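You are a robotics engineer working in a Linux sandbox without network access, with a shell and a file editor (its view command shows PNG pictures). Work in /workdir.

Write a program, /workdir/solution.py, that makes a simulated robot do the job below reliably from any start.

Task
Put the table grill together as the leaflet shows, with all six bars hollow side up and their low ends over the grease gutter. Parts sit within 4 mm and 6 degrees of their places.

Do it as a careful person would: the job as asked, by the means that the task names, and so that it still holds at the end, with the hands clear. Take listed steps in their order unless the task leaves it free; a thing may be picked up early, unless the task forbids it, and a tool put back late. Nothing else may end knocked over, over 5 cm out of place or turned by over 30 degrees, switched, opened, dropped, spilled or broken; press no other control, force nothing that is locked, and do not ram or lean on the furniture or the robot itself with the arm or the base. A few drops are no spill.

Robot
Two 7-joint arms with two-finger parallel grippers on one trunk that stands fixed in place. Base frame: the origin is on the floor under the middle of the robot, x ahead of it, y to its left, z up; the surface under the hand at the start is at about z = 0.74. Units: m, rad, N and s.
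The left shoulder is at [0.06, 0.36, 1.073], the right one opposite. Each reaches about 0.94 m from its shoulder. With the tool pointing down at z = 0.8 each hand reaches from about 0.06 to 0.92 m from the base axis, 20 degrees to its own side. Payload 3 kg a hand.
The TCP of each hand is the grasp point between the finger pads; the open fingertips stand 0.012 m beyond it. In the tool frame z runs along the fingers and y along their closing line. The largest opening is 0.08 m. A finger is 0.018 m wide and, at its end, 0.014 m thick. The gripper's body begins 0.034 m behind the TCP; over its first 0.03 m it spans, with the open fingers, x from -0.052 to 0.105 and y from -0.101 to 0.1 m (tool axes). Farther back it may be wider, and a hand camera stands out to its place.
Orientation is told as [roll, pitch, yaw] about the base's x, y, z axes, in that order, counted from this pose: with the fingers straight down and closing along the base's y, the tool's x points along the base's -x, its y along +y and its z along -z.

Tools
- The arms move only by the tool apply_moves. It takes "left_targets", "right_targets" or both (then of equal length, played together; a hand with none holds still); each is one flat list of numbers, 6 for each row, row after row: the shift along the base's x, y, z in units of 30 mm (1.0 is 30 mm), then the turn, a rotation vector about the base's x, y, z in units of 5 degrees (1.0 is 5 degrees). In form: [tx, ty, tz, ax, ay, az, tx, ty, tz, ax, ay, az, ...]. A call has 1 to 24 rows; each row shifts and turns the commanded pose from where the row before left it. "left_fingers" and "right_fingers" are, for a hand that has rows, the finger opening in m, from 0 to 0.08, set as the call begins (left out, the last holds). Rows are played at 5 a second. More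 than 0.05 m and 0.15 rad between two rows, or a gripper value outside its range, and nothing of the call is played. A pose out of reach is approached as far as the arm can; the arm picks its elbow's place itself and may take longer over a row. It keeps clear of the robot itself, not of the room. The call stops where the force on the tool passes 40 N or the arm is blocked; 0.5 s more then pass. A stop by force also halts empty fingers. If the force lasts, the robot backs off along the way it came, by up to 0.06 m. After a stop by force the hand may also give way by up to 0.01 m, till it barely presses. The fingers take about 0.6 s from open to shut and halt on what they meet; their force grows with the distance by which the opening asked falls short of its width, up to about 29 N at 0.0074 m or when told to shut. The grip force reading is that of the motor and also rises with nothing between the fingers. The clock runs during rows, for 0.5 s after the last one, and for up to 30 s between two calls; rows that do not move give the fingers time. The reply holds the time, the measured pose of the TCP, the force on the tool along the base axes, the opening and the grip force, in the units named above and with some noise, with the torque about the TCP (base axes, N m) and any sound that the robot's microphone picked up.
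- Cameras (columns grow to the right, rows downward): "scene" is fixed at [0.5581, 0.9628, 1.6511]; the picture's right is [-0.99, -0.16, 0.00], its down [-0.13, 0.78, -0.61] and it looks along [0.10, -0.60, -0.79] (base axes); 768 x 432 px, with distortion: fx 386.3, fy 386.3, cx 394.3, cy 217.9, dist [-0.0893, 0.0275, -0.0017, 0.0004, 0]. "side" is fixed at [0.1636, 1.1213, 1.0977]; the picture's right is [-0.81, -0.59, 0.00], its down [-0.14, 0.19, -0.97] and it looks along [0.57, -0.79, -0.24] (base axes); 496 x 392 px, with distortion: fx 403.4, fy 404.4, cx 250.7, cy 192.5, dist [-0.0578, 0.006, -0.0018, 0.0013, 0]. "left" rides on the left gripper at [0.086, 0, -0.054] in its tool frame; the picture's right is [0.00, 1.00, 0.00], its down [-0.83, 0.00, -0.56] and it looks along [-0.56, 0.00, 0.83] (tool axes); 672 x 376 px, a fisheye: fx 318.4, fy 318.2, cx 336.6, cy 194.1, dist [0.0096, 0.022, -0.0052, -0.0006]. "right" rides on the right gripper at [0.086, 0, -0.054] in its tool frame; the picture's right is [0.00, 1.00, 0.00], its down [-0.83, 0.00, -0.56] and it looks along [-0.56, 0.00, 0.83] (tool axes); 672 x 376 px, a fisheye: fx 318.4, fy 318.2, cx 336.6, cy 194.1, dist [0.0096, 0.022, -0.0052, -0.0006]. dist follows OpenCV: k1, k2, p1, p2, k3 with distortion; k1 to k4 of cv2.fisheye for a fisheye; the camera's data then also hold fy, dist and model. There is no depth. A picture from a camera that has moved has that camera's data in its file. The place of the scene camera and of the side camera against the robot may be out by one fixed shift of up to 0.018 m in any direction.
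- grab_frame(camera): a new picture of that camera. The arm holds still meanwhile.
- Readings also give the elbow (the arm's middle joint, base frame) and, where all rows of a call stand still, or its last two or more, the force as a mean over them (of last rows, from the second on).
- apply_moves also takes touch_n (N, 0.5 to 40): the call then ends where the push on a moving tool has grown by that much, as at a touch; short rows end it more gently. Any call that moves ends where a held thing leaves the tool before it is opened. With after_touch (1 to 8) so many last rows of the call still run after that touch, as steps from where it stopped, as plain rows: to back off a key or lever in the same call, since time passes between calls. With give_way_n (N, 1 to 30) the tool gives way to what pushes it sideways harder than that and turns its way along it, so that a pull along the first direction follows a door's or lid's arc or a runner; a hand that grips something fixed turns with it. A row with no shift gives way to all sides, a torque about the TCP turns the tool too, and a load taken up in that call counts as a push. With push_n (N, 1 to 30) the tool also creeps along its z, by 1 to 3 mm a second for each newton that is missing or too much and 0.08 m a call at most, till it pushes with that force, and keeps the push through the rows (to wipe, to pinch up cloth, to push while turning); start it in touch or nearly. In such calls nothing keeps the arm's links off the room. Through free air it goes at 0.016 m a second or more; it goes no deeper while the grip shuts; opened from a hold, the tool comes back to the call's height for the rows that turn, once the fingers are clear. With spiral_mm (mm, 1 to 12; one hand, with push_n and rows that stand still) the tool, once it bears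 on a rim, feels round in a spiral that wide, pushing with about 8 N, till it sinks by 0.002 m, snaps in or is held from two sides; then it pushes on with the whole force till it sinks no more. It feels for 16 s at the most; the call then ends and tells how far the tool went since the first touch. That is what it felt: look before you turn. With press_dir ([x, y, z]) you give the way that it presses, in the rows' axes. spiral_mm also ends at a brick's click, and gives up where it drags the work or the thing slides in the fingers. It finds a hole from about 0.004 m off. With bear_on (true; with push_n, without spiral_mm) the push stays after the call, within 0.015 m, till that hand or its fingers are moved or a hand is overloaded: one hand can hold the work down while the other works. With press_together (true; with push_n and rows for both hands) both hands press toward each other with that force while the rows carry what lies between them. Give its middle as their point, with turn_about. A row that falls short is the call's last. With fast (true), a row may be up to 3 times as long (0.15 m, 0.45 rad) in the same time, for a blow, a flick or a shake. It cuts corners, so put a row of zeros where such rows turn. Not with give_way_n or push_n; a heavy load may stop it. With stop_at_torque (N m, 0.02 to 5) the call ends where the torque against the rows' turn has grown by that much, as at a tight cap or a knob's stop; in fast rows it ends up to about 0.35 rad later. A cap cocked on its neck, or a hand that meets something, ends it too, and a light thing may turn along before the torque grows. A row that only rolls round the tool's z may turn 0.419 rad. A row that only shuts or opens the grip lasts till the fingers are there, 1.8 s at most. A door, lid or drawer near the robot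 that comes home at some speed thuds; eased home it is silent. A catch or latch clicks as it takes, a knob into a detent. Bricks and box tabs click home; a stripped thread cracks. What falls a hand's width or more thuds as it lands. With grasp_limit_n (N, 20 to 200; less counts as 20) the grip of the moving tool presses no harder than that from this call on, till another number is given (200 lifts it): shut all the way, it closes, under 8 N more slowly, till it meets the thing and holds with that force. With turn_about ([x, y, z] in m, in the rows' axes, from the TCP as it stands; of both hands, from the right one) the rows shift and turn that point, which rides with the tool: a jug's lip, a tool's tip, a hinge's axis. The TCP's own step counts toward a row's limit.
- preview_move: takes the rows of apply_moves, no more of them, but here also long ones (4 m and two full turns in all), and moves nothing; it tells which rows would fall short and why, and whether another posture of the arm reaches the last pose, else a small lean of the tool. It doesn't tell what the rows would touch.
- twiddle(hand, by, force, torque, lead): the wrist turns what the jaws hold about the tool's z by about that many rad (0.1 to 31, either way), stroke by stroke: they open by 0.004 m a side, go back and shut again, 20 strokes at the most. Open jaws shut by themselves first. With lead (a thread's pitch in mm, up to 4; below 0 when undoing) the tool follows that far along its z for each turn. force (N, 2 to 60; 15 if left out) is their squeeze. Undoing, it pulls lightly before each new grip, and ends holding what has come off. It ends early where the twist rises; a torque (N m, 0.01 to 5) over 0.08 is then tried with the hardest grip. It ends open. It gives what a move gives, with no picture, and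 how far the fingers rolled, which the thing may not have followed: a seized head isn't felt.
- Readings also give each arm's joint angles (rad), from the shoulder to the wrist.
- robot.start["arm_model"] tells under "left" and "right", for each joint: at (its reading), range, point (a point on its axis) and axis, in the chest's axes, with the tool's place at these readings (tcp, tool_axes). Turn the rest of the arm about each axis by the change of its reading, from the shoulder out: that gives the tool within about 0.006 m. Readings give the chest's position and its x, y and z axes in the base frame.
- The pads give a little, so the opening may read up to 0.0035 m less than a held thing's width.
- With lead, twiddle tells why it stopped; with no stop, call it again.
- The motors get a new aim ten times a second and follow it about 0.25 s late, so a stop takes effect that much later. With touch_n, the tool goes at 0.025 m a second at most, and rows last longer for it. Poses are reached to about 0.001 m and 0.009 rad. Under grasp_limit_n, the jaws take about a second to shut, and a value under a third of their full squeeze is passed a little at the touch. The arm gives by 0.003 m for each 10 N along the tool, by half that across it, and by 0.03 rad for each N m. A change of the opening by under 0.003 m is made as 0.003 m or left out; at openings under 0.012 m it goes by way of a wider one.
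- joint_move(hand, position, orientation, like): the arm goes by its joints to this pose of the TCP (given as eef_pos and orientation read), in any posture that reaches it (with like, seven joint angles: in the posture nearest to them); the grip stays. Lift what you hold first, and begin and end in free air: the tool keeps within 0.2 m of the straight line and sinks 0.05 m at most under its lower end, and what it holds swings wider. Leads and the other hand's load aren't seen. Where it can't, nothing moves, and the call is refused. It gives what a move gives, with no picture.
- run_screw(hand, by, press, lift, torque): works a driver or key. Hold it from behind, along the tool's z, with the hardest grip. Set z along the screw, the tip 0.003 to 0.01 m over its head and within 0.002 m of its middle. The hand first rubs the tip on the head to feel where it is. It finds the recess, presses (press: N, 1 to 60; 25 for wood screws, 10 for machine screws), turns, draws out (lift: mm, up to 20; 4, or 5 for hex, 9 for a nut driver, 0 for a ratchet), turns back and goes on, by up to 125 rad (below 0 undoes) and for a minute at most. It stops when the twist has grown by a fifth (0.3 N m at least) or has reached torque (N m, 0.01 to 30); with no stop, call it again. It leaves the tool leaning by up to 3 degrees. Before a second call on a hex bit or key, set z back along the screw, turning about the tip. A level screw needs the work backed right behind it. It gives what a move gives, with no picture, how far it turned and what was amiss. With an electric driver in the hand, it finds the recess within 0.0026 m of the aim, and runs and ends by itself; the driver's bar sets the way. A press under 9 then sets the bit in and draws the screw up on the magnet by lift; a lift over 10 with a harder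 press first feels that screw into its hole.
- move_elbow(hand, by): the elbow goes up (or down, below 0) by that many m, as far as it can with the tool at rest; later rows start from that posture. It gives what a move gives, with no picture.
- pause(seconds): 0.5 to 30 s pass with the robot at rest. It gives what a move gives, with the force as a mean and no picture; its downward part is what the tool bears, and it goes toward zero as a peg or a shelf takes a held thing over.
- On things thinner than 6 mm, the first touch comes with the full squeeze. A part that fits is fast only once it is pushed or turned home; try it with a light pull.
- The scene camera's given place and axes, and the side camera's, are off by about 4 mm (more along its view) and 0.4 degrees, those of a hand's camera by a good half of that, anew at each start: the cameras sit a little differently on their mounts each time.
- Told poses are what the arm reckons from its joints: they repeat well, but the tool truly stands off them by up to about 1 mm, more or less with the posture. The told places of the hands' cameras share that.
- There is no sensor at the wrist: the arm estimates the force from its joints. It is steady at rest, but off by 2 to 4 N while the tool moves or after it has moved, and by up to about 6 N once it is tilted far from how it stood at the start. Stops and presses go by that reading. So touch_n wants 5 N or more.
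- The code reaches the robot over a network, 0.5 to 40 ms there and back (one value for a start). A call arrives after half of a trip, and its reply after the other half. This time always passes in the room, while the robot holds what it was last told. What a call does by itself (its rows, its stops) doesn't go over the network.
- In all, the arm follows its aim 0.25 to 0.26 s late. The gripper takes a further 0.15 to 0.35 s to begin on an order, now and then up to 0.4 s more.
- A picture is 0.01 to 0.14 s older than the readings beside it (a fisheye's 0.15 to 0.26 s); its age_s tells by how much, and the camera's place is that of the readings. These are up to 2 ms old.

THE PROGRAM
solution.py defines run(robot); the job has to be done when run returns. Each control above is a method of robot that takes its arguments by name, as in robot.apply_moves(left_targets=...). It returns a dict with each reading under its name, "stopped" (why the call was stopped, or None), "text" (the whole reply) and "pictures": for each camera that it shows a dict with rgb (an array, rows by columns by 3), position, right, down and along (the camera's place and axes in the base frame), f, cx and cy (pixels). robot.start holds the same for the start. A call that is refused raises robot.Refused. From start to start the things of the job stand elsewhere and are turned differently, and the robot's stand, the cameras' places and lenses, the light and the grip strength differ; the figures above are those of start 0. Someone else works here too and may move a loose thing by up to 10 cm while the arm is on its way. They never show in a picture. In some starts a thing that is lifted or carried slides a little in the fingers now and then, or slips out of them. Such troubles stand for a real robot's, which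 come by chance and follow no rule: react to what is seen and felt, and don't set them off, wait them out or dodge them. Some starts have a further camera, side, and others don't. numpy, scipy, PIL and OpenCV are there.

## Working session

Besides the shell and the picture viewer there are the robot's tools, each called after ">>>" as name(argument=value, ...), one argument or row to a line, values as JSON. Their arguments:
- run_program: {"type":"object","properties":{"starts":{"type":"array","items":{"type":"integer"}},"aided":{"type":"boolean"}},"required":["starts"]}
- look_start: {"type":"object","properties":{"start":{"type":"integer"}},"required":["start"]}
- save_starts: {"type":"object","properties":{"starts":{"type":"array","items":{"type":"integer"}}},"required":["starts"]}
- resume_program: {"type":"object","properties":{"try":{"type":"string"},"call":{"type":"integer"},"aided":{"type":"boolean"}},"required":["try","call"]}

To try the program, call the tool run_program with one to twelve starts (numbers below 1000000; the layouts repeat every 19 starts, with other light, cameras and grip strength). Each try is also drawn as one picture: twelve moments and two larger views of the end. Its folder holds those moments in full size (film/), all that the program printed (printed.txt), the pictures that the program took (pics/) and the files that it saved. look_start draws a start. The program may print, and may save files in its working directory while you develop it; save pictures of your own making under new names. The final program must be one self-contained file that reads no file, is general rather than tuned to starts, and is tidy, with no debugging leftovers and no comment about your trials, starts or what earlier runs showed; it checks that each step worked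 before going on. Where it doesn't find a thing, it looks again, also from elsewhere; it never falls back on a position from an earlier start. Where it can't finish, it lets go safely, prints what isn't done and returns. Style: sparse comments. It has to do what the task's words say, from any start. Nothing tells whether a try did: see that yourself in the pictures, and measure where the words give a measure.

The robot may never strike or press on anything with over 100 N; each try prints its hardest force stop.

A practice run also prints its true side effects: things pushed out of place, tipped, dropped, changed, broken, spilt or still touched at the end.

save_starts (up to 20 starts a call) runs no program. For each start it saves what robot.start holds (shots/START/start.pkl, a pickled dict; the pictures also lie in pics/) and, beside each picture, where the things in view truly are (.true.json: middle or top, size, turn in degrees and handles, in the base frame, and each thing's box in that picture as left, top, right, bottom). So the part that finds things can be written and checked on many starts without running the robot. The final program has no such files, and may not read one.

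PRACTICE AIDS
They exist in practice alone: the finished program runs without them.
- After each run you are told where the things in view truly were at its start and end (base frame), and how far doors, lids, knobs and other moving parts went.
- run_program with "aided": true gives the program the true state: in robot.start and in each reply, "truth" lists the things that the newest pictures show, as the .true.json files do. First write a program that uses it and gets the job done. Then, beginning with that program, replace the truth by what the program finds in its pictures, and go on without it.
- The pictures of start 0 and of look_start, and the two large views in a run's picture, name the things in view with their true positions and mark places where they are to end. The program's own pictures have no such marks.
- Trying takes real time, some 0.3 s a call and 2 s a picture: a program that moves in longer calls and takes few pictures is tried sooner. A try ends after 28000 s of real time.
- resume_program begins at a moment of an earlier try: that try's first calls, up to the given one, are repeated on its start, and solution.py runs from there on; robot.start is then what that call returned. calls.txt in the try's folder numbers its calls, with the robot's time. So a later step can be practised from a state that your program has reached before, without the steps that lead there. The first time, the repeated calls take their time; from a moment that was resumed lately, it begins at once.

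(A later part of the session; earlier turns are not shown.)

```bash
cd /workdir; cat dev/t65.py; cat dev/build.sh; cat dev/ed.py; cat exp/trace.py exp/fresh.py exp/common.py
```

```text
from lib import *
np.set_printoptions(suppress=True,precision=1,linewidth=200)
d='/workdir/runs/063_start356/pics/'
mount=startviews(0)[1].mount
def lv(n,opening):
    p=json.load(open(d+n+'_right.json'));cam=nominal(p,np.eye(4));return loadview(d+n+'_right.png',mount,opening,cam@inv(mount))
B=tpose((0.743,0.167),-95)@shift(y=0.018);G0=tpose((0.569,0.191),-93)
V={n:lv(n,o) for n,o in (('120',.011),('123',.011),('130',.003),('134',.003),('137',.003),('141',.011))}
f=lambda T:'%s %s'%(T[:3,3]/MM,Rotation.from_matrix(T[:3,:3]@DOWNWARD[:3,:3]).as_euler('xyz')/DEG)
print('pick, tool in gutter frame',f(inv(G0)@V['123'].tool))
for n in ('130','134','137'): print(n,'tool in place frame',f(inv(B@GUTTER_PLACE)@V[n].tool))
for n in ('120','123'):
    print(n)
    for dx in np.arange(-0.02,0.101,0.01):
        F=Fit(GUTTER,G0@shift(dx),[V[n]],spread(3,3,.7,0,0,1),[(BRAZIER,B)])
        print('  guess %+.0f -> %s sup %.2f ends %.2f n %d'%(dx/MM,((inv(G0)@F.pose)[:3,3]/MM),F.support,F.merit-F.support,F.count))
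#!/bin/bash
# usage: build.sh [extra files...]
cd /workdir
python3 - "$@" <<'P'
import sys,glob
parts=[open(f).read().strip('\n') for f in sorted(glob.glob('/workdir/src/[a-z]_*.py'))+sys.argv[1:]]
open('/workdir/solution.py','w').write('\n\n\n'.join(parts)+'\n')
P
python3 -m py_compile solution.py; rm -rf __pycache__; wc -l solution.py
def sub(f,a,b,n=1):
    f='/workdir/'+(f if '/' in f else 'src/'+[x for x in __import__('os').listdir('/workdir/src') if x.startswith(f+'_')][0])
    s=open(f).read();assert s.count(a)>=1,(f,a);open(f,'w').write(s.replace(a,b) if n==0 else s.replace(a,b,n))
def between(f,a,b,new):
    f='/workdir/'+(f if '/' in f else 'src/'+[x for x in __import__('os').listdir('/workdir/src') if x.startswith(f+'_')][0])
    s=open(f).read();i=s.index(a);j=s.index(b,i) if b else len(s);open(f,'w').write(s[:i]+new+s[j:])
import time,traceback
T0=time.time()
_Fit=Fit.__init__
NAMES={id(BRAZIER):'brazier',id(PAN):'pan',id(GUTTER):'gutter',id(RAIL):'rail',id(FLAT_RAIL):'flat',id(BAR):'bar',id(BAR_SET):'barset',id(RAIL_SET):'railset'}
OUT=open('trace.txt','w')
JOB=[]
NCALL=[0]
def say(*a): print(*a,file=OUT,flush=True)
_whole=Scene.whole
def whole(self,thing,*a):
    s=_whole(self,thing,*a);s.label=NAMES.get(id(thing.shape),thing.name)+'+';return s
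Scene.whole=whole
def finit(self,shape,guess,views,doubt,*a,**k):
    _Fit(self,shape,guess,views,doubt,*a,**k)
    name=getattr(shape,'label',None) or NAMES.get(id(shape),'set')
    say('     fit',name,'v',[getattr(v,'n',-1) for v in views],'d',fmt(inv(guess)@self.pose),'sup %.2f n %d'%(self.support,self.count),'m %.2f'%self.merit)
    FITS.append(dict(shape=name.rstrip('+'),views=[getattr(v,'n',-1) for v in views],pose=self.pose.tolist(),support=float(self.support)));json.dump(FITS,open('fits.json','w'))
FITS=[]
Fit.__init__=finit
_look2=Arm.look
def look2(self):
    v=_look2(self);v.n=len(LOG)-1
    if TRUTH:
        LOG[-1]['truth']=[[t['name'],t['centre'],t['yaw'],t.get('tilt'),t.get('foot_top_z')] for t in TRUTH[0]]
        for p in (JOB[0].scene.riders(self) if JOB and JOB[0].scene else []):
            c=[t for t in TRUTH[0] if p.name.split()[-1] in t['name']]
            mid=carry(p.pose,[0,0,p.kind.top/2])
            if c: t=min(c,key=lambda t:np.linalg.norm(t['centre']-mid));c=np.array(t['centre']);say('   truth held',v.n,p.name,(carry(inv(self.pose),c)/MM).round(1),'off',(((c-mid)@p.pose[:3,:3])/MM).round(1),'tilt',t['tilt'],'h',round((t['foot_top_z'][1]-t['foot_top_z'][0])/MM))
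    return v
TRUTH=[]
Arm.look=look2
_play=Arm.play
def play(self,poses,opening=None,touch=None):
    ok=_play(self,poses,opening,touch)
    e=inv(poses[-1])@self.pose
    if not ok or opening is not None or touch or np.linalg.norm(e[:3,3])>0.0015: say('       play',NCALL[0],self.name,'ok' if ok else 'STOP',touch,'miss',fmt(e),'F',FORCE.get(self.name),'w %.1f'%(self.opening/MM))
    return ok
Arm.play=play
def show(x):
    if isinstance(x,Berth): return 'berth(%s %s %s)'%(x.carrier and x.carrier.name,x.place,fmt(x.seat))
    if isinstance(x,list): return str([show(y) for y in x])
    return x.name if hasattr(x,'name') else fmt(x) if isinstance(x,np.ndarray) and x.shape==(4,4) else str(x)[:30]
def snapshot():
    j=JOB[0]
    if j.scene.front is None: return
    S=j.scene;idx={id(t):i for i,t in enumerate(S.things)};idx.update({id(a):a.name for a in j.arms})
    SNAPS.append(dict(v=1,call=NCALL[0],view=len(LOG),front=list(S.front),mounts=[a.mount.tolist() for a in j.arms],things=[dict(seat=None if t.seat is None else t.seat.tolist(),carrier=idx.get(id(t.carrier)),place=t.place,lost=bool(t.lost),flat=t.flat) for t in S.things]))
    for k in ('goal','origin'):
        b=getattr(j,k,None);SNAPS[-1][k]=b and [b.seat.tolist(),idx.get(id(b.carrier)),b.place and int(b.place)]
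    r=j.arms[0].robot.start;SNAPS[-1]['extra']=json.loads(json.dumps({k:r[k] for k in ('arm_model','chest position')},default=lambda a:a.tolist()))
    json.dump(SNAPS,open('snaps.json','w'))
SNAPS=[];Q={};FORCE={}
def traced(name):
    f=getattr(Job,name)
    def g(self,*a,**k):
        if not JOB: JOB.append(self)
        say(name,' '.join(show(x) for x in a),'call %d t %.0f cpu %.0f'%(NCALL[0],time.time()-T0,time.process_time()),'q',*[np.round(q,1) for q in Q.values()]);snapshot()
        try: return f(self,*a,**k)
        except (Trouble,Stuck) as e:
            if not hasattr(e,'said'): e.said=1;say('!!',type(e).__name__,e)
            raise
        finally:
            if name=='inspect':
                for p in a[1]:
                    if p.place is not None: say('  => error',p.name,p.place,fmt(min((inv(p.kind.places[p.place])@p.seat@h for h in HALF_TURNS),key=lambda T:-T[0,0])))
    setattr(Job,name,g)
for n in ('survey','find','pick','place','let_go','inspect','drag','arrange','finish','nudge','adjust','draw_out','put_back','hand_over'):
    if hasattr(Job,n): traced(n)
class Spy:
    def __init__(s,r): s.r=r;s.start=r.start;s.Refused=r.Refused
    def __getattr__(s,n):
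        f=getattr(s.r,n)
        def g(**k):
            NCALL[0]+=1;r=f(**k)
            if 'truth' in r and n=='grab_frame': TRUTH[:]=[r['truth']]
            Q.update({a:r[a+'_joint angles'] for a in ('left','right') if a+'_joint angles' in r})
            FORCE.update({a:np.array(r[a+'_contact_force']) for a in ('left','right') if a+'_contact_force' in r})
            if r.get('stopped'): say('       stopped',NCALL[0],str(r['stopped'])[:200])
            for l in r.get('text','').split('\n'):
                if any(w in l.lower() for w in ('sound','thud','click','hear','short')): say('       text',NCALL[0],l[:200])
            return r
        return g
_run=run
def run(robot):
    try: _run(Spy(robot))
    except Exception: say(traceback.format_exc());print(traceback.format_exc()[-300:])
    print('real %.0f cpu %.0f'%(time.time()-T0,time.process_time()))
EXTRA={'arm_model': {'left': {'at': [0.07714, 0.06702, 0.05288, 1.99596, -0.00419, 1.07879, 0.13299], 'range': [[-2.86234, 2.86234], [-1.72788, 1.72788], [-2.86234, 2.86234], [0.10472, 3.03687], [-2.86234, 2.86234], [-0.57596, 3.12414], [-3.64774, 2.07694]], 'point': [[0.06, 0.36, 0.0], [0.06, 0.36, 0.0], [0.0811, 0.3584, 0.3153], [0.1627, 0.3477, 0.3098], [0.5369, 0.2984, 0.201], [0.5369, 0.2984, 0.201], [0.6241, 0.2869, 0.094]], 'axis': [[0.0, 0.0, -1.0], [0.0771, 0.997, 0.0], [-0.0668, 0.0052, -0.9978], [0.1295, 0.9916, -0.0035], [-0.8737, 0.1158, 0.4725], [0.1315, 0.9913, 0.0002], [0.0002, -0.0002, 1.0]], 'slides': [False, False, False, False, False, False, False], 'tcp': [0.6241, 0.2869, -0.006], 'tool_axes': [[-1.0, -0.0011, 0.0002], [-0.0011, 1.0, 0.0002], [-0.0002, 0.0002, -1.0]]}, 'right': {'at': [0.38031, -0.05725, 0.0932, 2.17695, 0.00785, 1.02049, 0.47246], 'range': [[-2.86234, 2.86234], [-1.72788, 1.72788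], [-2.86234, 2.86234], [0.10472, 3.03687], [-2.86234, 2.86234], [-0.57596, 3.12414], [-3.64774, 2.07694]], 'point': [[0.06, -0.36, 0.0], [0.06, -0.36, 0.0], [0.0432, -0.3667, 0.3155], [0.1165, -0.3291, 0.3202], [0.4467, -0.1608, 0.1901], [0.4467, -0.1608, 0.1901], [0.5252, -0.1209, 0.0832]], 'axis': [[0.0, 0.0, 1.0], [-0.3712, 0.9285, 0.0], [-0.0531, -0.0212, 0.9984], [-0.4558, 0.8901, -0.0053], [0.7604, 0.3863, -0.522], [-0.4521, 0.8919, 0.0014], [0.0002, 0.0017, -1.0]], 'slides': [False, False, False, False, False, False, False], 'tcp': [0.5252, -0.1207, -0.0168], 'tool_axes': [[-1.0, 0.0033, -0.0002], [0.0033, 1.0, 0.0017], [0.0002, 0.0017, -1.0]]}}, 'chest position': [0.0, -0.0002, 1.0729]}
_spy=Spy.__init__
def spy(s,r):
    _spy(s,r)
    if 'arm_model' not in r.start or not {'left','right'}<=set(r.start.get('pictures',{})):
        s.start=dict(EXTRA,**r.start);s.start['pictures']={a:r.grab_frame(camera=a)['pictures'][a] for a in ('left','right')}
Spy.__init__=spy
np.set_printoptions(suppress=True,precision=1,linewidth=200)
RAIL_SET = joined([(RAIL_STAND, np.eye(4))] + [(RAIL, seat) for seat in RAIL_SEATS])
BAR_SET = joined([(BAR_STAND, np.eye(4))] + [(BAR, seat) for seat in BAR_SEATS])
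def yaw_of(T): return np.arctan2(T[1, 0], T[0, 0])
def tpose(c,yaw,z=0.74): return shift(c[0],c[1],z)@turn(z=yaw*DEG)
def things(robot,cams=('scene',)):
    T=[]
    for c in cams: T+=robot.grab_frame(camera=c).get('truth',[])
    return T
def truelayout(T0):
    T=[]
    for t in T0:
        if not any(o['name']==t['name'] and o['centre']==t['centre'] for o in T): T.append(t)
    g=lambda n:[t for t in T if t['name']==n];L={}
    t=g('table brazier')[0];L['brazier']=tpose(t['centre'],t['yaw'])@shift(y=0.018)
    t=g('coal pan')[0];L['pan']=tpose(t['centre'],t['yaw'])
    t=g('grease gutter')[0];L['gutter']=tpose(t['centre'],t['yaw'])
    r=g('notched rail');L['rails']=tpose(np.mean([t['centre'] for t in r],0),r[0]['yaw'])
    r=g('grill bar');L['bars']=tpose(np.mean([t['centre'] for t in r],0),r[0]['yaw']+90)
    return L
def fmt(T):
    v=to_vector(T);return '%s %s'%((v[:3]/MM).round(1),(v[3:]/DEG).round(1))
def grip(x,y,z,tilt): return shift(x*MM,y*MM,z*MM)@turn(y=tilt*DEG)@DOWNWARD
import json,pickle
LOG=[]
_look=Arm.look
def look(self):
    v=_look(self);LOG.append(dict(arm=self.name,tool=self.pose.tolist(),opening=self.opening,mount=self.mount.tolist()));json.dump(LOG,open('log.json','w'));return v
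Arm.look=look
```

```bash
cd /workdir; cat src/i_job.py
```

```text
class Job(Lookout):
    PATIENCE = 15
    DRAGS = 7
    MEETING = shift(0.68, 0, TABLE_Z + 0.26)

    def __init__(self, robot):
        super().__init__(robot)
        self.robot = robot
        self.arranged, self.drags, self.done = False, 0, False
        self.origin = self.goal = self.grip = None

    def grasp(self, arm, part, grip, tool, kind=None):
        kind = kind or part.kind
        if arm.feel_to(tool):
            arm.fingers(0.0)
            if abs(arm.opening - kind.width) < 1.5 * MM:
                return
            arm.fingers(kind.gap)
        part.failed_grips.append((arm, grip))
        raise Trouble(f"the fingers did not get hold of the {part.name}")

    def pick(self, arm, part, grip, goal):
        kind, base = part.kind, part.carrier or part
        self.use(arm)
        hover = shift(z=kind.top - carry(grip, [0, 0, 0.012])[2] + 0.014)
        views = [arm.overlook(part.pose[:3, 3], part.pose @ grip, kind.gap)]
        self.locate(base, views)
        arm.travel(hover @ part.pose @ grip)
        views.append(arm.look())
        self.locate(base, views)
        if base is not part and not self.measure(part, views, spread(2, 0.7, 1, 1, 0.3, 0.3)):
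            part.lost = True
            raise Trouble(f"the {part.name} is no longer where it was")
        arm.slide(shift(z=-5 * MM) @ hover @ part.pose @ grip)
        self.grasp(arm, part, grip, part.pose @ grip)
        out = Planner(self.scene, self.arms).way_out(part) @ arm.aim
        self.origin, self.goal, self.grip = Berth(part.seat, part.carrier), goal, grip
        part.carrier, part.seat = arm, inv(grip)
        arm.follow([shift(z=3 * MM) @ arm.aim, shift(z=3 * MM) @ out, shift(z=0.04) @ out], 0.005)

    def clearance(self, part, pose):
        """How far over a pose the held part must be let go, for the hand to stay off the other things."""
        around = self.scene.relief([thing for thing in self.scene.things if thing is not part])
        overlap = around.overlap(pose @ inv(part.seat), part.kind.hand)
        return np.clip(overlap + 2 * MM, 0.3 * MM, part.kind.drop + 2 * MM)

    def place(self, arm, part, berth):
        def tool(height):
            return shift(z=height) @ berth.pose @ inv(part.seat)

        def look():
            views.append(self.look_holding(arm, part))
            if berth.carrier:
                self.locate(berth.carrier, views)
            elif len(views) == 1:
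                self.watch(views[0])

        views, hover = [], part.kind.hover
        high = max(arm.CLEAR_Z + 0.02 - tool(0)[2, 3], hover + 0.02)
        arm.travel(tool(high))
        look()
        arm.slide(tool(high - 0.01))
        for offset in (0, 0, 1, -1, 0):
            if not arm.feel_to(tool(hover)):
                raise Trouble(f"the {part.name} met something")
            look()
            aside = shift(y=offset * MM)
            height = self.clearance(part, berth.pose)
            arm.slide(tool(hover - 5 * MM) @ aside)
            arm.feel_to(tool(height) @ aside)
            look()
            if close(shift(z=-height) @ part.pose, berth.pose, 3, 3):
                self.let_go(arm, part, berth)
                return
            arm.slide(shift(z=hover - height) @ arm.aim, step=0.005)
        part.askew = True
        raise Trouble(f"the {part.name} did not go home")

    def let_go(self, arm, part, berth):
        arm.fingers(part.kind.gap)
        part.seat, part.carrier, part.place = berth.seat, berth.carrier, berth.place
        arm.slide(shift(z=0.03) @ arm.aim, step=0.005)

    def put_back(self, part):
        """Lowers a part to where it came from, which also levels it in the fingers."""
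        arm, tool = part.carrier, self.origin.pose @ self.grip
        arm.travel(shift(z=0.02) @ arm.aim)
        arm.travel(shift(z=0.16) @ tool)
        arm.feel_to(tool)
        self.let_go(arm, part, self.origin)
        part.lost, part.askew = True, False

    def hand_over(self, rail, taker, grip, pose):
        """Holds a fallen rail at a pose in the air, where the other hand takes it by its faces."""
        giver, leaver = rail.carrier, taker
        giver.travel(pose @ inv(rail.seat))
        taker.travel(rail.pose @ grip @ shift(z=-0.08), 0.026)
        self.check_hold(giver, rail)
        try:
            self.grasp(taker, rail, grip, rail.pose @ grip, RAIL_KIND)
            giver.fingers(giver.opening + 0.02)
            rail.carrier, rail.seat, leaver = taker, inv(grip), giver
        finally:
            leaver.slide(leaver.aim @ shift(z=-0.08))

    def turn_up(self, rail):
        """Gets a fallen rail upright: the other hand takes it by its foot, then gives it back by its notched edge."""
        giver, scene = rail.carrier, self.scene
        taker, = (arm for arm in self.arms if arm is not giver)
        free_end = -np.sign(inv(rail.seat)[0, 3])
        if giver.opening > FLAT_KIND.width / 2:
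            pose = self.MEETING @ HALF_TURNS[int(giver.side < 0)] @ turn(x=-45 * DEG)
            grips = LYING @ shift(0.036 * free_end, 0, 0.01) @ HALF_TURNS
            self.hand_over(rail, taker, min(grips, key=lambda grip: taker.heading(pose @ grip)[1]), pose)
        else:
            grip, goal = Planner(scene, self.arms).rail_grip(taker)
            half = HALF_TURNS[int(grip[0, 3] * free_end < 0)]
            self.hand_over(rail, taker, LYING @ half @ grip, self.MEETING @ HALF_TURNS[int(taker.side < 0)])
            rail.become(RAIL_KIND)
            rail.seat, self.grip, self.goal = inv(grip), grip, goal
            self.origin = Berth(facing(scene.stands[1].pose @ RAIL_SEATS[0], rail.pose))

    def deliver(self, part):
        arm, scene = part.carrier, self.scene
        self.check_hold(arm, part)
        self.use(arm)
        if part.flat:
            return self.turn_up(part)
        berth = Planner(scene, self.arms).destination(arm, part, self.goal)
        if berth is None:
            part.failed_grips.append((arm, self.grip))
            return self.put_back(part)
        self.place(arm, part, berth)
        if part.place is not None:
            self.inspect(arm, [part] + [other for other in scene.riders(scene.brazier)
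                                        if other is not part and other.kind is part.kind and other.place is not None])

    def adjust(self, tray):
        """Takes a placed tray by its rim again and shifts it by what it is off."""
        brazier, kind = self.scene.brazier, tray.kind
        seat = facing(kind.places[tray.place], tray.seat)
        arm, grip, start = Planner(self.scene, self.arms).regrip(tray, brazier.pose @ seat)
        start = inv(brazier.pose) @ start
        self.use(arm)
        views = [arm.overlook(brazier.pose[:3, 3] + 0.06 * UP, brazier.pose @ start, kind.gap)]
        self.locate(brazier, views)
        arm.travel(shift(z=0.03) @ brazier.pose @ start)
        self.locate(brazier, views + [arm.look()])
        arm.slide(shift(z=0.02) @ brazier.pose @ start)
        self.grasp(arm, tray, grip, brazier.pose @ start)
        goal = brazier.pose @ seat @ grip
        arm.follow([shift(z=2 * MM) @ arm.aim, shift(z=2 * MM) @ goal, goal], 0.002)
        self.let_go(arm, tray, Berth(seat, brazier, tray.place))
        self.inspect(arm, [tray])

    def nudge(self, part):
        """Slides a bar along its notches by the friction of the fingertips on its edges."""
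        brazier = self.scene.brazier
        arm, touch = Planner(self.scene, self.arms).touch(part)
        self.use(arm)
        arm.travel(shift(z=0.02) @ part.pose @ touch, 0.012)
        self.locate(brazier, [arm.look()])
        arm.slide(shift(z=0.008) @ part.pose @ touch)
        arm.slide(shift(z=TABLE_Z - brazier.pose[2, 3] - 3 * MM) @ part.pose @ touch, step=0.002)
        way = (inv(part.seat) @ part.kind.places[part.place])[0, 3]
        arm.slide(shift(*part.pose[:3, 0] * (way + np.sign(way) * 1.5 * MM)) @ arm.aim, step=0.002)
        arm.slide(shift(z=0.02) @ arm.aim, step=0.005)
        part.seat = part.seat @ shift(way)
        self.inspect(arm, [part])

    def drag(self, arm, grip, goal):
        """Slides the brazier by a pinch on its wall, taking some of its weight off the feet."""
        brazier = self.scene.brazier
        self.use(arm)
        views = [arm.overlook(carry(brazier.pose, [0, 0, 0.06]), brazier.pose @ grip, 0.016, 0.3)]
        self.watch(views[0])
        arm.travel(shift(z=0.035) @ brazier.pose @ grip)
        self.locate(brazier, views + [arm.look()])
        if not arm.feel_to(brazier.pose @ grip):
            raise Trouble("the fingers did not get round the brazier's wall")
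        arm.fingers(0.0)
        if 2 * MM < arm.opening < 8 * MM:
            self.drags += 1
            end, eased = shift(*(goal - brazier.pose)[:2, 3]) @ arm.aim, shift(z=4 * MM)
            arm.follow([eased @ arm.aim, eased @ end, end], 0.008)
            brazier.put(shift(*(arm.pose - brazier.pose @ grip)[:2, 3]) @ brazier.pose)
        arm.fingers(0.016)
        arm.slide(shift(z=0.03) @ arm.aim, step=0.005)
        self.locate(brazier, [arm.overlook(carry(brazier.pose, [0, 0, 0.06]), arm.pose)])

    def draw_out(self, part, arm, dip, way):
        """Pulls a part within reach with the fingertips, which press on a fallen rail or dip into a tray.
        In the gutter they bear on both rims, which keeps it from tipping."""
        self.use(arm)
        views = [arm.overlook(part.pose[:3, 3], part.pose @ dip, PRESS_OPENING if part.flat else DIP_OPENING)]
        self.watch(views[0])
        arm.travel(shift(z=0.028) @ part.settled @ dip)
        self.locate(part, views + [arm.look()])
        self.drags += 1
        part.lost = True
        if part.flat:
            arm.feel_to(shift(z=-6 * MM) @ part.settled @ dip)
            arm.slide(shift(z=-2.5 * MM) @ arm.aim)
        if part.flat or arm.feel_to(part.settled @ dip, 4 * MM):
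            arm.slide(way @ arm.aim, step=0.004)
            part.put(way @ part.pose)
        arm.slide(shift(z=0.03) @ arm.aim, step=0.005)

    def arrange(self):
        """Takes one step towards a layout in which the arms reach every part and place. Tells whether there was one."""
        planner = Planner(self.scene, self.arms)
        stations = planner.stations()
        for part in planner.stranded(stations[0][1]):
            pull = self.drags < self.DRAGS and (planner.slide_out if part.flat else planner.draw_out)(part)
            if pull:
                self.draw_out(part, *pull)
                return True
        for _, goal, clear in stations:
            aside = clear and planner.set_aside(goal)
            if aside:
                arm, grip, spot = aside
                self.pick(arm, planner.gutter, grip, Berth(spot))
                return True
            if not clear and goal is self.scene.brazier.pose:
                break
            if not clear and self.drags < self.DRAGS:
                self.drag(*planner.drag(goal)[1:], goal)
                return True
        return False

    def advance(self):
        move = self.arranged and Planner(self.scene, self.arms).next_step()
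        if move:
            self.pick(*move)
        elif self.arrange():
            self.arranged = False
        elif self.arranged:
            raise Stuck(f"no arm can take a {self.scene.next_kind().name} to its place")
        else:
            self.arranged = True

    def step(self):
        scene = self.scene
        lost = [thing for thing in scene.things if thing.lost]
        held, astray = scene.held(), scene.astray()
        if self.overview is None:
            self.survey()
        elif lost:
            self.arranged = False
            self.find(lost[0])
        elif held:
            self.deliver(held[0])
        elif astray:
            astray[0].corrections += 1
            (self.nudge if astray[0].kind is BAR_KIND else self.adjust)(astray[0])
        elif not scene.todo():
            arm = min(self.arms, key=lambda arm: np.linalg.norm((arm.pose - scene.brazier.pose)[:3, 3]))
            self.use(arm)
            self.inspect(arm, [part for part in scene.parts if part.kind in (GUTTER_KIND, BAR_KIND)])
            self.done = not scene.todo() and not scene.astray()
        else:
            self.advance()

    def work(self):
        troubles = 0
        for _ in range(120):
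            try:
                self.step()
            except Trouble as trouble:
                print(f"Trying again: {trouble}.")
                troubles += 1
            if self.done:
                return
            if troubles > self.PATIENCE:
                break
        raise Stuck("too many steps went wrong")

    def finish(self):
        """Sets down what is still held and takes the hands away."""
        for _ in range(3):
            with contextlib.suppress(Trouble, self.robot.Refused):
                for part in self.scene.held():
                    self.check_hold(part.carrier, part)
                    self.put_back(part)
                return self.use(None)


def run(robot):
    job = Job(robot)
    try:
        job.work()
    except (Stuck, robot.Refused) as reason:
        print(f"Stopping: {reason}.")
    job.finish()
    left = [part.name for part in job.scene.parts if not part.sits(4, 6)]
    if left:
        print("Not in place:", ", ".join(f"{left.count(name)} x {name}" for name in dict.fromkeys(left)))
    else:
        print("The grill is put together.")
```

```bash
cd /workdir; cat src/d_vision.py
```

```text
class View:
    """A hand camera's picture. The mount is that camera's pose in the tool frame."""

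    def __init__(self, picture, tool, opening, mount):
        self.focal = np.array([picture["f"], picture.get("fy", picture["f"])])
        self.centre = np.array([picture["cx"], picture["cy"]])
        self.dist = np.array(picture["dist"], float)
        self.tool, self.opening, self.mount = tool, opening, mount
        self.hand, self.load = hand_shape(opening), []
        self.image = cv2.GaussianBlur(np.asarray(picture["rgb"], np.float32), (0, 0), 0.5)

    @property
    def pose(self):
        return self.tool @ self.mount

    @property
    def eye(self):
        return self.pose[:3, 3]

    def project(self, points):
        c = carry(inv(self.pose), points)
        r = np.maximum(np.hypot(c[..., 0], c[..., 1]), 1e-9)
        angle = np.arctan2(r, c[..., 2])
        a2, k = np.minimum(angle, 1.4) ** 2, self.dist
        bent = angle * (1 + a2 * (k[0] + a2 * (k[1] + a2 * (k[2] + a2 * k[3]))))
        return c[..., :2] * (bent / r)[..., None] * self.focal + self.centre

    def inside(self, pixels, border=5):
        size = np.array(self.image.shape[1::-1])
        within = ((pixels > border) & (pixels < size - 1 - border)).all(-1)
        return within & (np.linalg.norm((pixels - self.centre) / self.focal, axis=-1) < 1.05)

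    def sees(self, points, blockers=()):
        seen = self.inside(self.project(points))
        for shape, pose in [(self.hand, self.tool), *blockers, *self.load]:
            back, margin = inv(pose), 1.5 * MM * (shape is self.hand)
            seen[seen] = ~shape.cuts(carry(back, self.eye), carry(back, points[seen]), far=0.985, margin=margin)
        return seen

    def sample(self, pixels):
        if pixels.size == 0:
            return np.zeros(pixels.shape[:-1] + (3,), np.float32)
        return cv2.remap(self.image, pixels.astype(np.float32), None, cv2.INTER_LINEAR,
                         borderMode=cv2.BORDER_REPLICATE)


class Profiles:
    """A picture's contrast across expected edges. Offsets count in pixels, or in grains where those look larger."""

    STEP = 0.5

    def __init__(self, view, points, tangents, outward, radius, grain=0.0):
        self.points, self.pixels = points, view.project(points)
        slopes = np.stack([view.project(points + 1e-5 * e) - self.pixels for e in np.eye(3)], 2) / 1e-5
        along = unit(np.einsum("nij,nj->ni", slopes, tangents))
        across = along[:, ::-1] * (1, -1)
        gain = np.einsum("ni,nij->nj", across, slopes)
        sign = np.where((gain * outward).sum(1) < 0, -1, 1)[:, None]
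        scale = np.maximum(grain * np.linalg.norm(gain, axis=1, keepdims=True), 1.0)
        self.across, self.gain = across * sign * scale, gain * sign / scale
        self.offsets = np.arange(-radius - 2, radius + 2.1, self.STEP)
        line = self.pixels[:, None] + self.offsets[:, None] * self.across[:, None]
        profile = sum(view.sample(line + d * along[:, None]) for d in (-1.5, 0, 1.5)) / 3
        self.slope = gaussian_filter1d(profile, 1.0, axis=1, order=1, mode="nearest") / self.STEP
        self.strength = np.linalg.norm(self.slope, axis=2)
        level = gaussian_filter1d(np.linalg.norm(profile, axis=2), 3.0, axis=1, mode="nearest")
        self.contrast = self.strength / (level + 40) * view.inside(line, 2)
        self.peak = np.zeros(self.strength.shape, bool)
        self.peak[:, 1:-1] = (self.strength[:, 1:-1] > self.strength[:, :-2]) & (np.diff(self.strength)[:, 1:] <= 0)
        self.weight = np.ones(len(points))

    def expect(self, shade, otherwise):
        """Plays down edges that do not get brighter (1) or darker (-1) outwards as they should."""
        self.contrast *= np.where(shade[:, None] * self.slope.sum(2) < 0, otherwise, 1.0)

    def motion(self, frame):
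        """The edges' shift for each component of a small move of the points, in that frame."""
        gain = self.gain @ frame[:3, :3]
        return np.c_[gain, np.cross(carry(inv(frame), self.points), gain)]

    def nearest(self, radius):
        """Offset and quality (0 to 1) of the best edge near each sample."""
        s = self.strength
        quality = np.clip((self.contrast - 0.015) / 0.06, 0, 1) * (self.peak & (np.abs(self.offsets) <= radius))
        merit = quality * (1 + 2 * np.minimum(self.contrast, 0.3)) * (1 - 0.6 * np.abs(self.offsets) / radius)
        rows, best = np.arange(len(s)), np.clip(merit.argmax(1), 1, s.shape[1] - 2)
        a, b, c = s[rows, best - 1], s[rows, best], s[rows, best + 1]
        fine = np.clip(0.5 * (a - c) / np.minimum(a - 2 * b + c, -1e-6), -0.5, 0.5)
        return self.offsets[best] + fine * self.STEP, quality[rows, best]

    def matches(self):
        found, quality = self.nearest(2.0)
        return np.minimum(2 * quality, 1) * (np.abs(found) < 1.5)


class Edges(Profiles):
    """The profiles of those edges of a shape that a view shows."""

    GRAIN = 0.6 * MM

    def __init__(self, view, shape, pose, radius, blockers=()):
        eye = carry(inv(pose), view.eye)
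        sight = unit(shape.points - eye)
        facing1, facing2 = -(sight * shape.n1).sum(1), -(sight * shape.n2).sum(1)
        contour = np.minimum(facing1, facing2) < 0.03
        lifted = shape.points + 0.3 * MM * (shape.n1 + shape.n2)
        keep = (np.maximum(facing1, facing2) > 0.03) & (np.abs((sight * shape.tangents).sum(1)) < 0.95)
        keep[keep] = view.sees(carry(pose, lifted[keep]), blockers)
        keep[keep] = ~shape.cuts(eye, lifted[keep])
        outward, R = shape.n2 + np.where(contour, 1, -1)[:, None] * shape.n1, pose[:3, :3].T
        super().__init__(view, carry(pose, shape.points[keep]), shape.tangents[keep] @ R, outward[keep] @ R, radius,
                         self.GRAIN)
        self.outline = contour[keep] & ~shape.cuts(eye, lifted[keep], 1.0, 9.0)
        shade = np.where(self.outline, *shape.shades[keep].T)
        self.weight = np.where(self.outline | (shade != 0), 1.0, np.where(contour[keep], 0.5, 0.3))
        self.expect(shade, 0.35)


def best_move(profiles, motion, spread):
    """The small move, of about that spread, that lays the most expected edges on edges of the pictures."""
    contrast = np.vstack([p.contrast * p.peak for p in profiles])
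    merit = 2 * np.clip((contrast - 0.012) / 0.04, 0, 1) * (1 + np.minimum(contrast, 0.3))
    merit *= np.concatenate([p.weight for p in profiles])[:, None]
    merit[:, [0, -1]] = 0
    every = slice(None, None, 1 + len(merit) // 700)
    merit, motion = merit[every].astype(np.float32), (motion[every] / Profiles.STEP).astype(np.float32)
    rows, middle = np.arange(len(merit)), merit.shape[1] // 2
    random = np.random.default_rng(0)
    sweeps = (np.linspace(-4, 4, 81)[:, None, None] * np.eye(6)).reshape(-1, 6)
    seeds = np.zeros((1, 6))
    for scale, blur in ((1.2, 4.0), (0.35, 2.6), (0.15, 1.8), (0.06, 1.6)):
        bell = -0.5 * (np.arange(-10, 11)[None] / blur) ** 2
        table = np.exp(grey_dilation(np.log(merit + 1e-6), structure=bell))
        for moves in (np.repeat(seeds, 2400 // len(seeds), 0) + scale * random.normal(size=(2400, 6)), None):
            moves = np.vstack([seeds, seeds[0] + sweeps if moves is None else moves])
            offsets = (moves * spread).astype(np.float32) @ motion.T
            columns = np.clip((offsets + middle + 0.5).astype(int), 0, 2 * middle)
            score = table[rows, columns].sum(1) - (moves ** 2).sum(1)
            seeds = moves[np.argsort(-score)[:24]]
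    return seeds[0] * spread


def solve(profiles, motion, radius, spread, offset):
    """A robust step towards the nearest edges, held back by the spread round an earlier estimate."""
    found, quality = map(np.concatenate, zip(*[p.nearest(radius) for p in profiles]))
    quality = quality * np.concatenate([p.weight for p in profiles])
    step, prior = np.zeros(6), np.diag(spread ** -2.0)
    for _ in range(4):
        weight = quality / (1 + ((found - motion @ step) / (0.45 * radius)) ** 2) ** 2
        normal = motion.T @ (motion * weight[:, None]) + prior
        step = np.linalg.solve(normal, motion.T @ (weight * found) - prior @ offset)
    return step


def spread(x=0.0, y=0.0, z=0.0, roll=0.0, pitch=0.0, yaw=0.0):
    """How far (mm, degrees) a pose may be off."""
    return np.maximum([x * MM, y * MM, z * MM, roll * DEG, pitch * DEG, yaw * DEG], 1e-5)


class Fit:
    """The pose near a guess at which a shape's edges lie best on those in the views. The support is the share of
    edges found; the merit adds that share among the edges that fix the shape lengthwise."""

    def __init__(self, shape, guess, views, doubt, blockers=(), reach=16, pivot=np.eye(4)):
        self.pose, self.support, self.merit, self.count = guess, 0.0, 0.0, 0
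        for radius in (reach, 3.0, 2.5, 2.0, 2.0):
            edges = [Edges(view, shape, self.pose, radius, blockers) for view in views]
            motion = np.vstack([e.motion(self.pose @ pivot) for e in edges])
            if len(motion) < 12:
                return
            if radius == reach:
                step = best_move(edges, motion, doubt)
            else:
                step = solve(edges, motion, radius, doubt, to_vector(inv(guess @ pivot) @ self.pose @ pivot))
            self.pose = self.pose @ pivot @ from_vector(step) @ inv(pivot)
        weights, matches = np.hstack([(e.weight, e.matches()) for e in edges])
        crossing = weights * np.abs(np.concatenate([unit(e.gain) for e in edges]) @ self.pose[:3, 0])
        self.count, self.support = weights.sum(), weights @ matches / weights.sum()
        self.merit = self.support + (crossing @ matches + 0.5) / (crossing.sum() + 1)


def calibrate(views):
    """Corrects a hand camera's mount from where the fingertips show. Tells whether they were found."""
    mount, told, error = views[0].mount, views[0].mount.copy(), np.zeros(6)
    doubt = spread(3, 3, 4, 0.15, 0.15, 0.15)
    for radius, share in ((44, 1.0), (12, 0.4), (3.0, None), (2.0, None), (1.5, None)):
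        profiles = []
        for view in views:
            points, tangents, outward = fingertip_edges(view.opening)
            axes = view.tool[:3, :3].T
            profiles.append(Profiles(view, carry(view.tool, points), tangents @ axes, outward @ axes, radius))
            profiles[-1].expect(outward.any(1), 0.2)
        motion = -np.vstack([p.motion(view.pose) for p, view in zip(profiles, views)])
        error += best_move(profiles, motion, share * doubt) if share else solve(profiles, motion, radius, doubt, error)
        mount[:] = told @ from_vector(error)
    return np.mean([p.matches() for p in profiles]) > 0.8


class Plan:
    """Maps of edge directions on level planes over the table, in which shapes are searched for."""

    CELL = 0.003
    BINS = 12

    def __init__(self, views, low=(0.40, -0.60), high=(1.10, 0.95)):
        self.views, self.low = views, np.array(low)
        self.size = ((np.array(high) - low) / self.CELL).astype(int)
        self.maps = {}

    def level(self, z):
        if z not in self.maps:
            x, y = (self.low[i] + (np.arange(2 * self.size[i]) - 0.5) * self.CELL / 2 for i in (0, 1))
            grid = np.stack(np.broadcast_arrays(x[:, None], y[None], z), -1)
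            total, seen = np.zeros((self.BINS, *self.size), np.float32), np.zeros(self.size, np.float32)
            for view in self.views:
                pixels = view.project(grid)
                flat = cv2.GaussianBlur(view.sample(pixels), (0, 0), 0.6)
                gx, gy = (cv2.Sobel(flat, cv2.CV_32F, *d) / 8 for d in ((0, 1), (1, 0)))
                xx, yy, xy = (cv2.blur((a * b).sum(2), (2, 2)) for a, b in ((gx, gx), (gy, gy), (gx, gy)))
                contrast = ((xx - yy) ** 2 + 4 * xy ** 2) ** 0.25 / (np.linalg.norm(flat, axis=2) + 40)
                merit, double = np.sqrt(np.clip((contrast - 0.015) / 0.1, 0, 1)), np.arctan2(2 * xy, xx - yy)
                coarse = grid[::8, ::8]
                shown = view.sees(coarse.reshape(-1, 3)).reshape(coarse.shape[:2])
                trust = shown * (view.eye[2] - z) ** 2 / ((coarse - view.eye) ** 2).sum(2) ** 2
                trust = cv2.resize(cv2.erode(trust.astype(np.float32), None), tuple(self.size[::-1]))
                for k in range(self.BINS):
                    agree = np.clip((np.cos(double - 2 * np.pi * k / self.BINS) - 0.6) / 0.3, 0, 1)
                    total[k] += trust * cv2.dilate(merit * agree, np.ones((4, 4)))[1::2, 1::2]
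                seen += trust
            self.maps[z] = np.pad(total / (seen + 0.1), ((0, 0), (70, 70), (70, 70)))
        return self.maps[z]

    def candidates(self, shape, rest, count, allowed):
        """Likely poses of a shape that lies in the rest pose, shifted and turned on the table."""
        points, tangents = carry(rest, shape.points), shape.tangents @ rest[:3, :3].T
        rising = np.maximum(shape.n1 @ rest[2, :3], shape.n2 @ rest[2, :3])
        top = (rising > 0.5) & (np.abs(tangents[:, 2]) < 0.3) & (points[:, 2] > (points[:, 2].max() + TABLE_Z) / 2)
        chosen = np.flatnonzero(top)
        chosen = chosen[np.linspace(0, len(chosen) - 1, min(len(chosen), 110)).astype(int)]
        maps = [self.level(round(float(z) / 0.004) * 0.004) for z in points[chosen, 2]]
        normals = np.arctan2(tangents[chosen, 0], -tangents[chosen, 1])
        best, best_yaw = np.zeros(self.size, np.float32), np.zeros(self.size, np.float32)
        for yaw in np.arange(0, 2 * np.pi, 3 * DEG):
            cells = np.round(carry(turn(z=yaw), points[chosen])[:, :2] / self.CELL).astype(int) + 70
            bins = np.round((normals + yaw) / np.pi * self.BINS).astype(int) % self.BINS
            score = np.zeros(self.size, np.float32)
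            for level, k, (i, j) in zip(maps, bins, cells):
                score += level[k, i:i + self.size[0], j:j + self.size[1]]
            best_yaw[score > best] = yaw
            np.maximum(best, score, out=best)
        poses = []
        peaks = np.argwhere((best == cv2.dilate(best, np.ones((7, 7)))) & (best > 0.25 * len(chosen)))
        for cell in peaks[np.argsort(-best[tuple(peaks.T)])][:300]:
            pose = shift(*(self.low + cell * self.CELL)) @ turn(z=float(best_yaw[tuple(cell)])) @ rest
            if len(poses) < count and allowed(pose):
                poses.append(pose)
        return poses


def table_front(views):
    """The table's front edge as (x at y = 0, slope), from the step in hue between floor and table."""
    x, y = np.arange(0.36, 0.80, 0.002), np.linspace(-0.3, 0.7, 41)
    slopes = np.linspace(-0.2, 0.2, 41)
    score = np.zeros((len(slopes), len(x)))
    for view, (i, slope) in itertools.product(views, enumerate(slopes)):
        grid = np.stack(np.broadcast_arrays(x[:, None] + slope * y, y, TABLE_Z - 0.035), -1)
        pixels = view.project(grid)
        colour = view.sample(pixels) + 8
        step = gaussian_filter1d(np.log(colour[..., 1] / colour[..., 0]), 2.0, axis=0, order=1)
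        score[i] += (np.clip(step, -0.03, 0.03) * view.inside(pixels, 12)).sum(1)
    i, j = np.unravel_index(score.argmax(), score.shape)
    return x[j], slopes[i]
```

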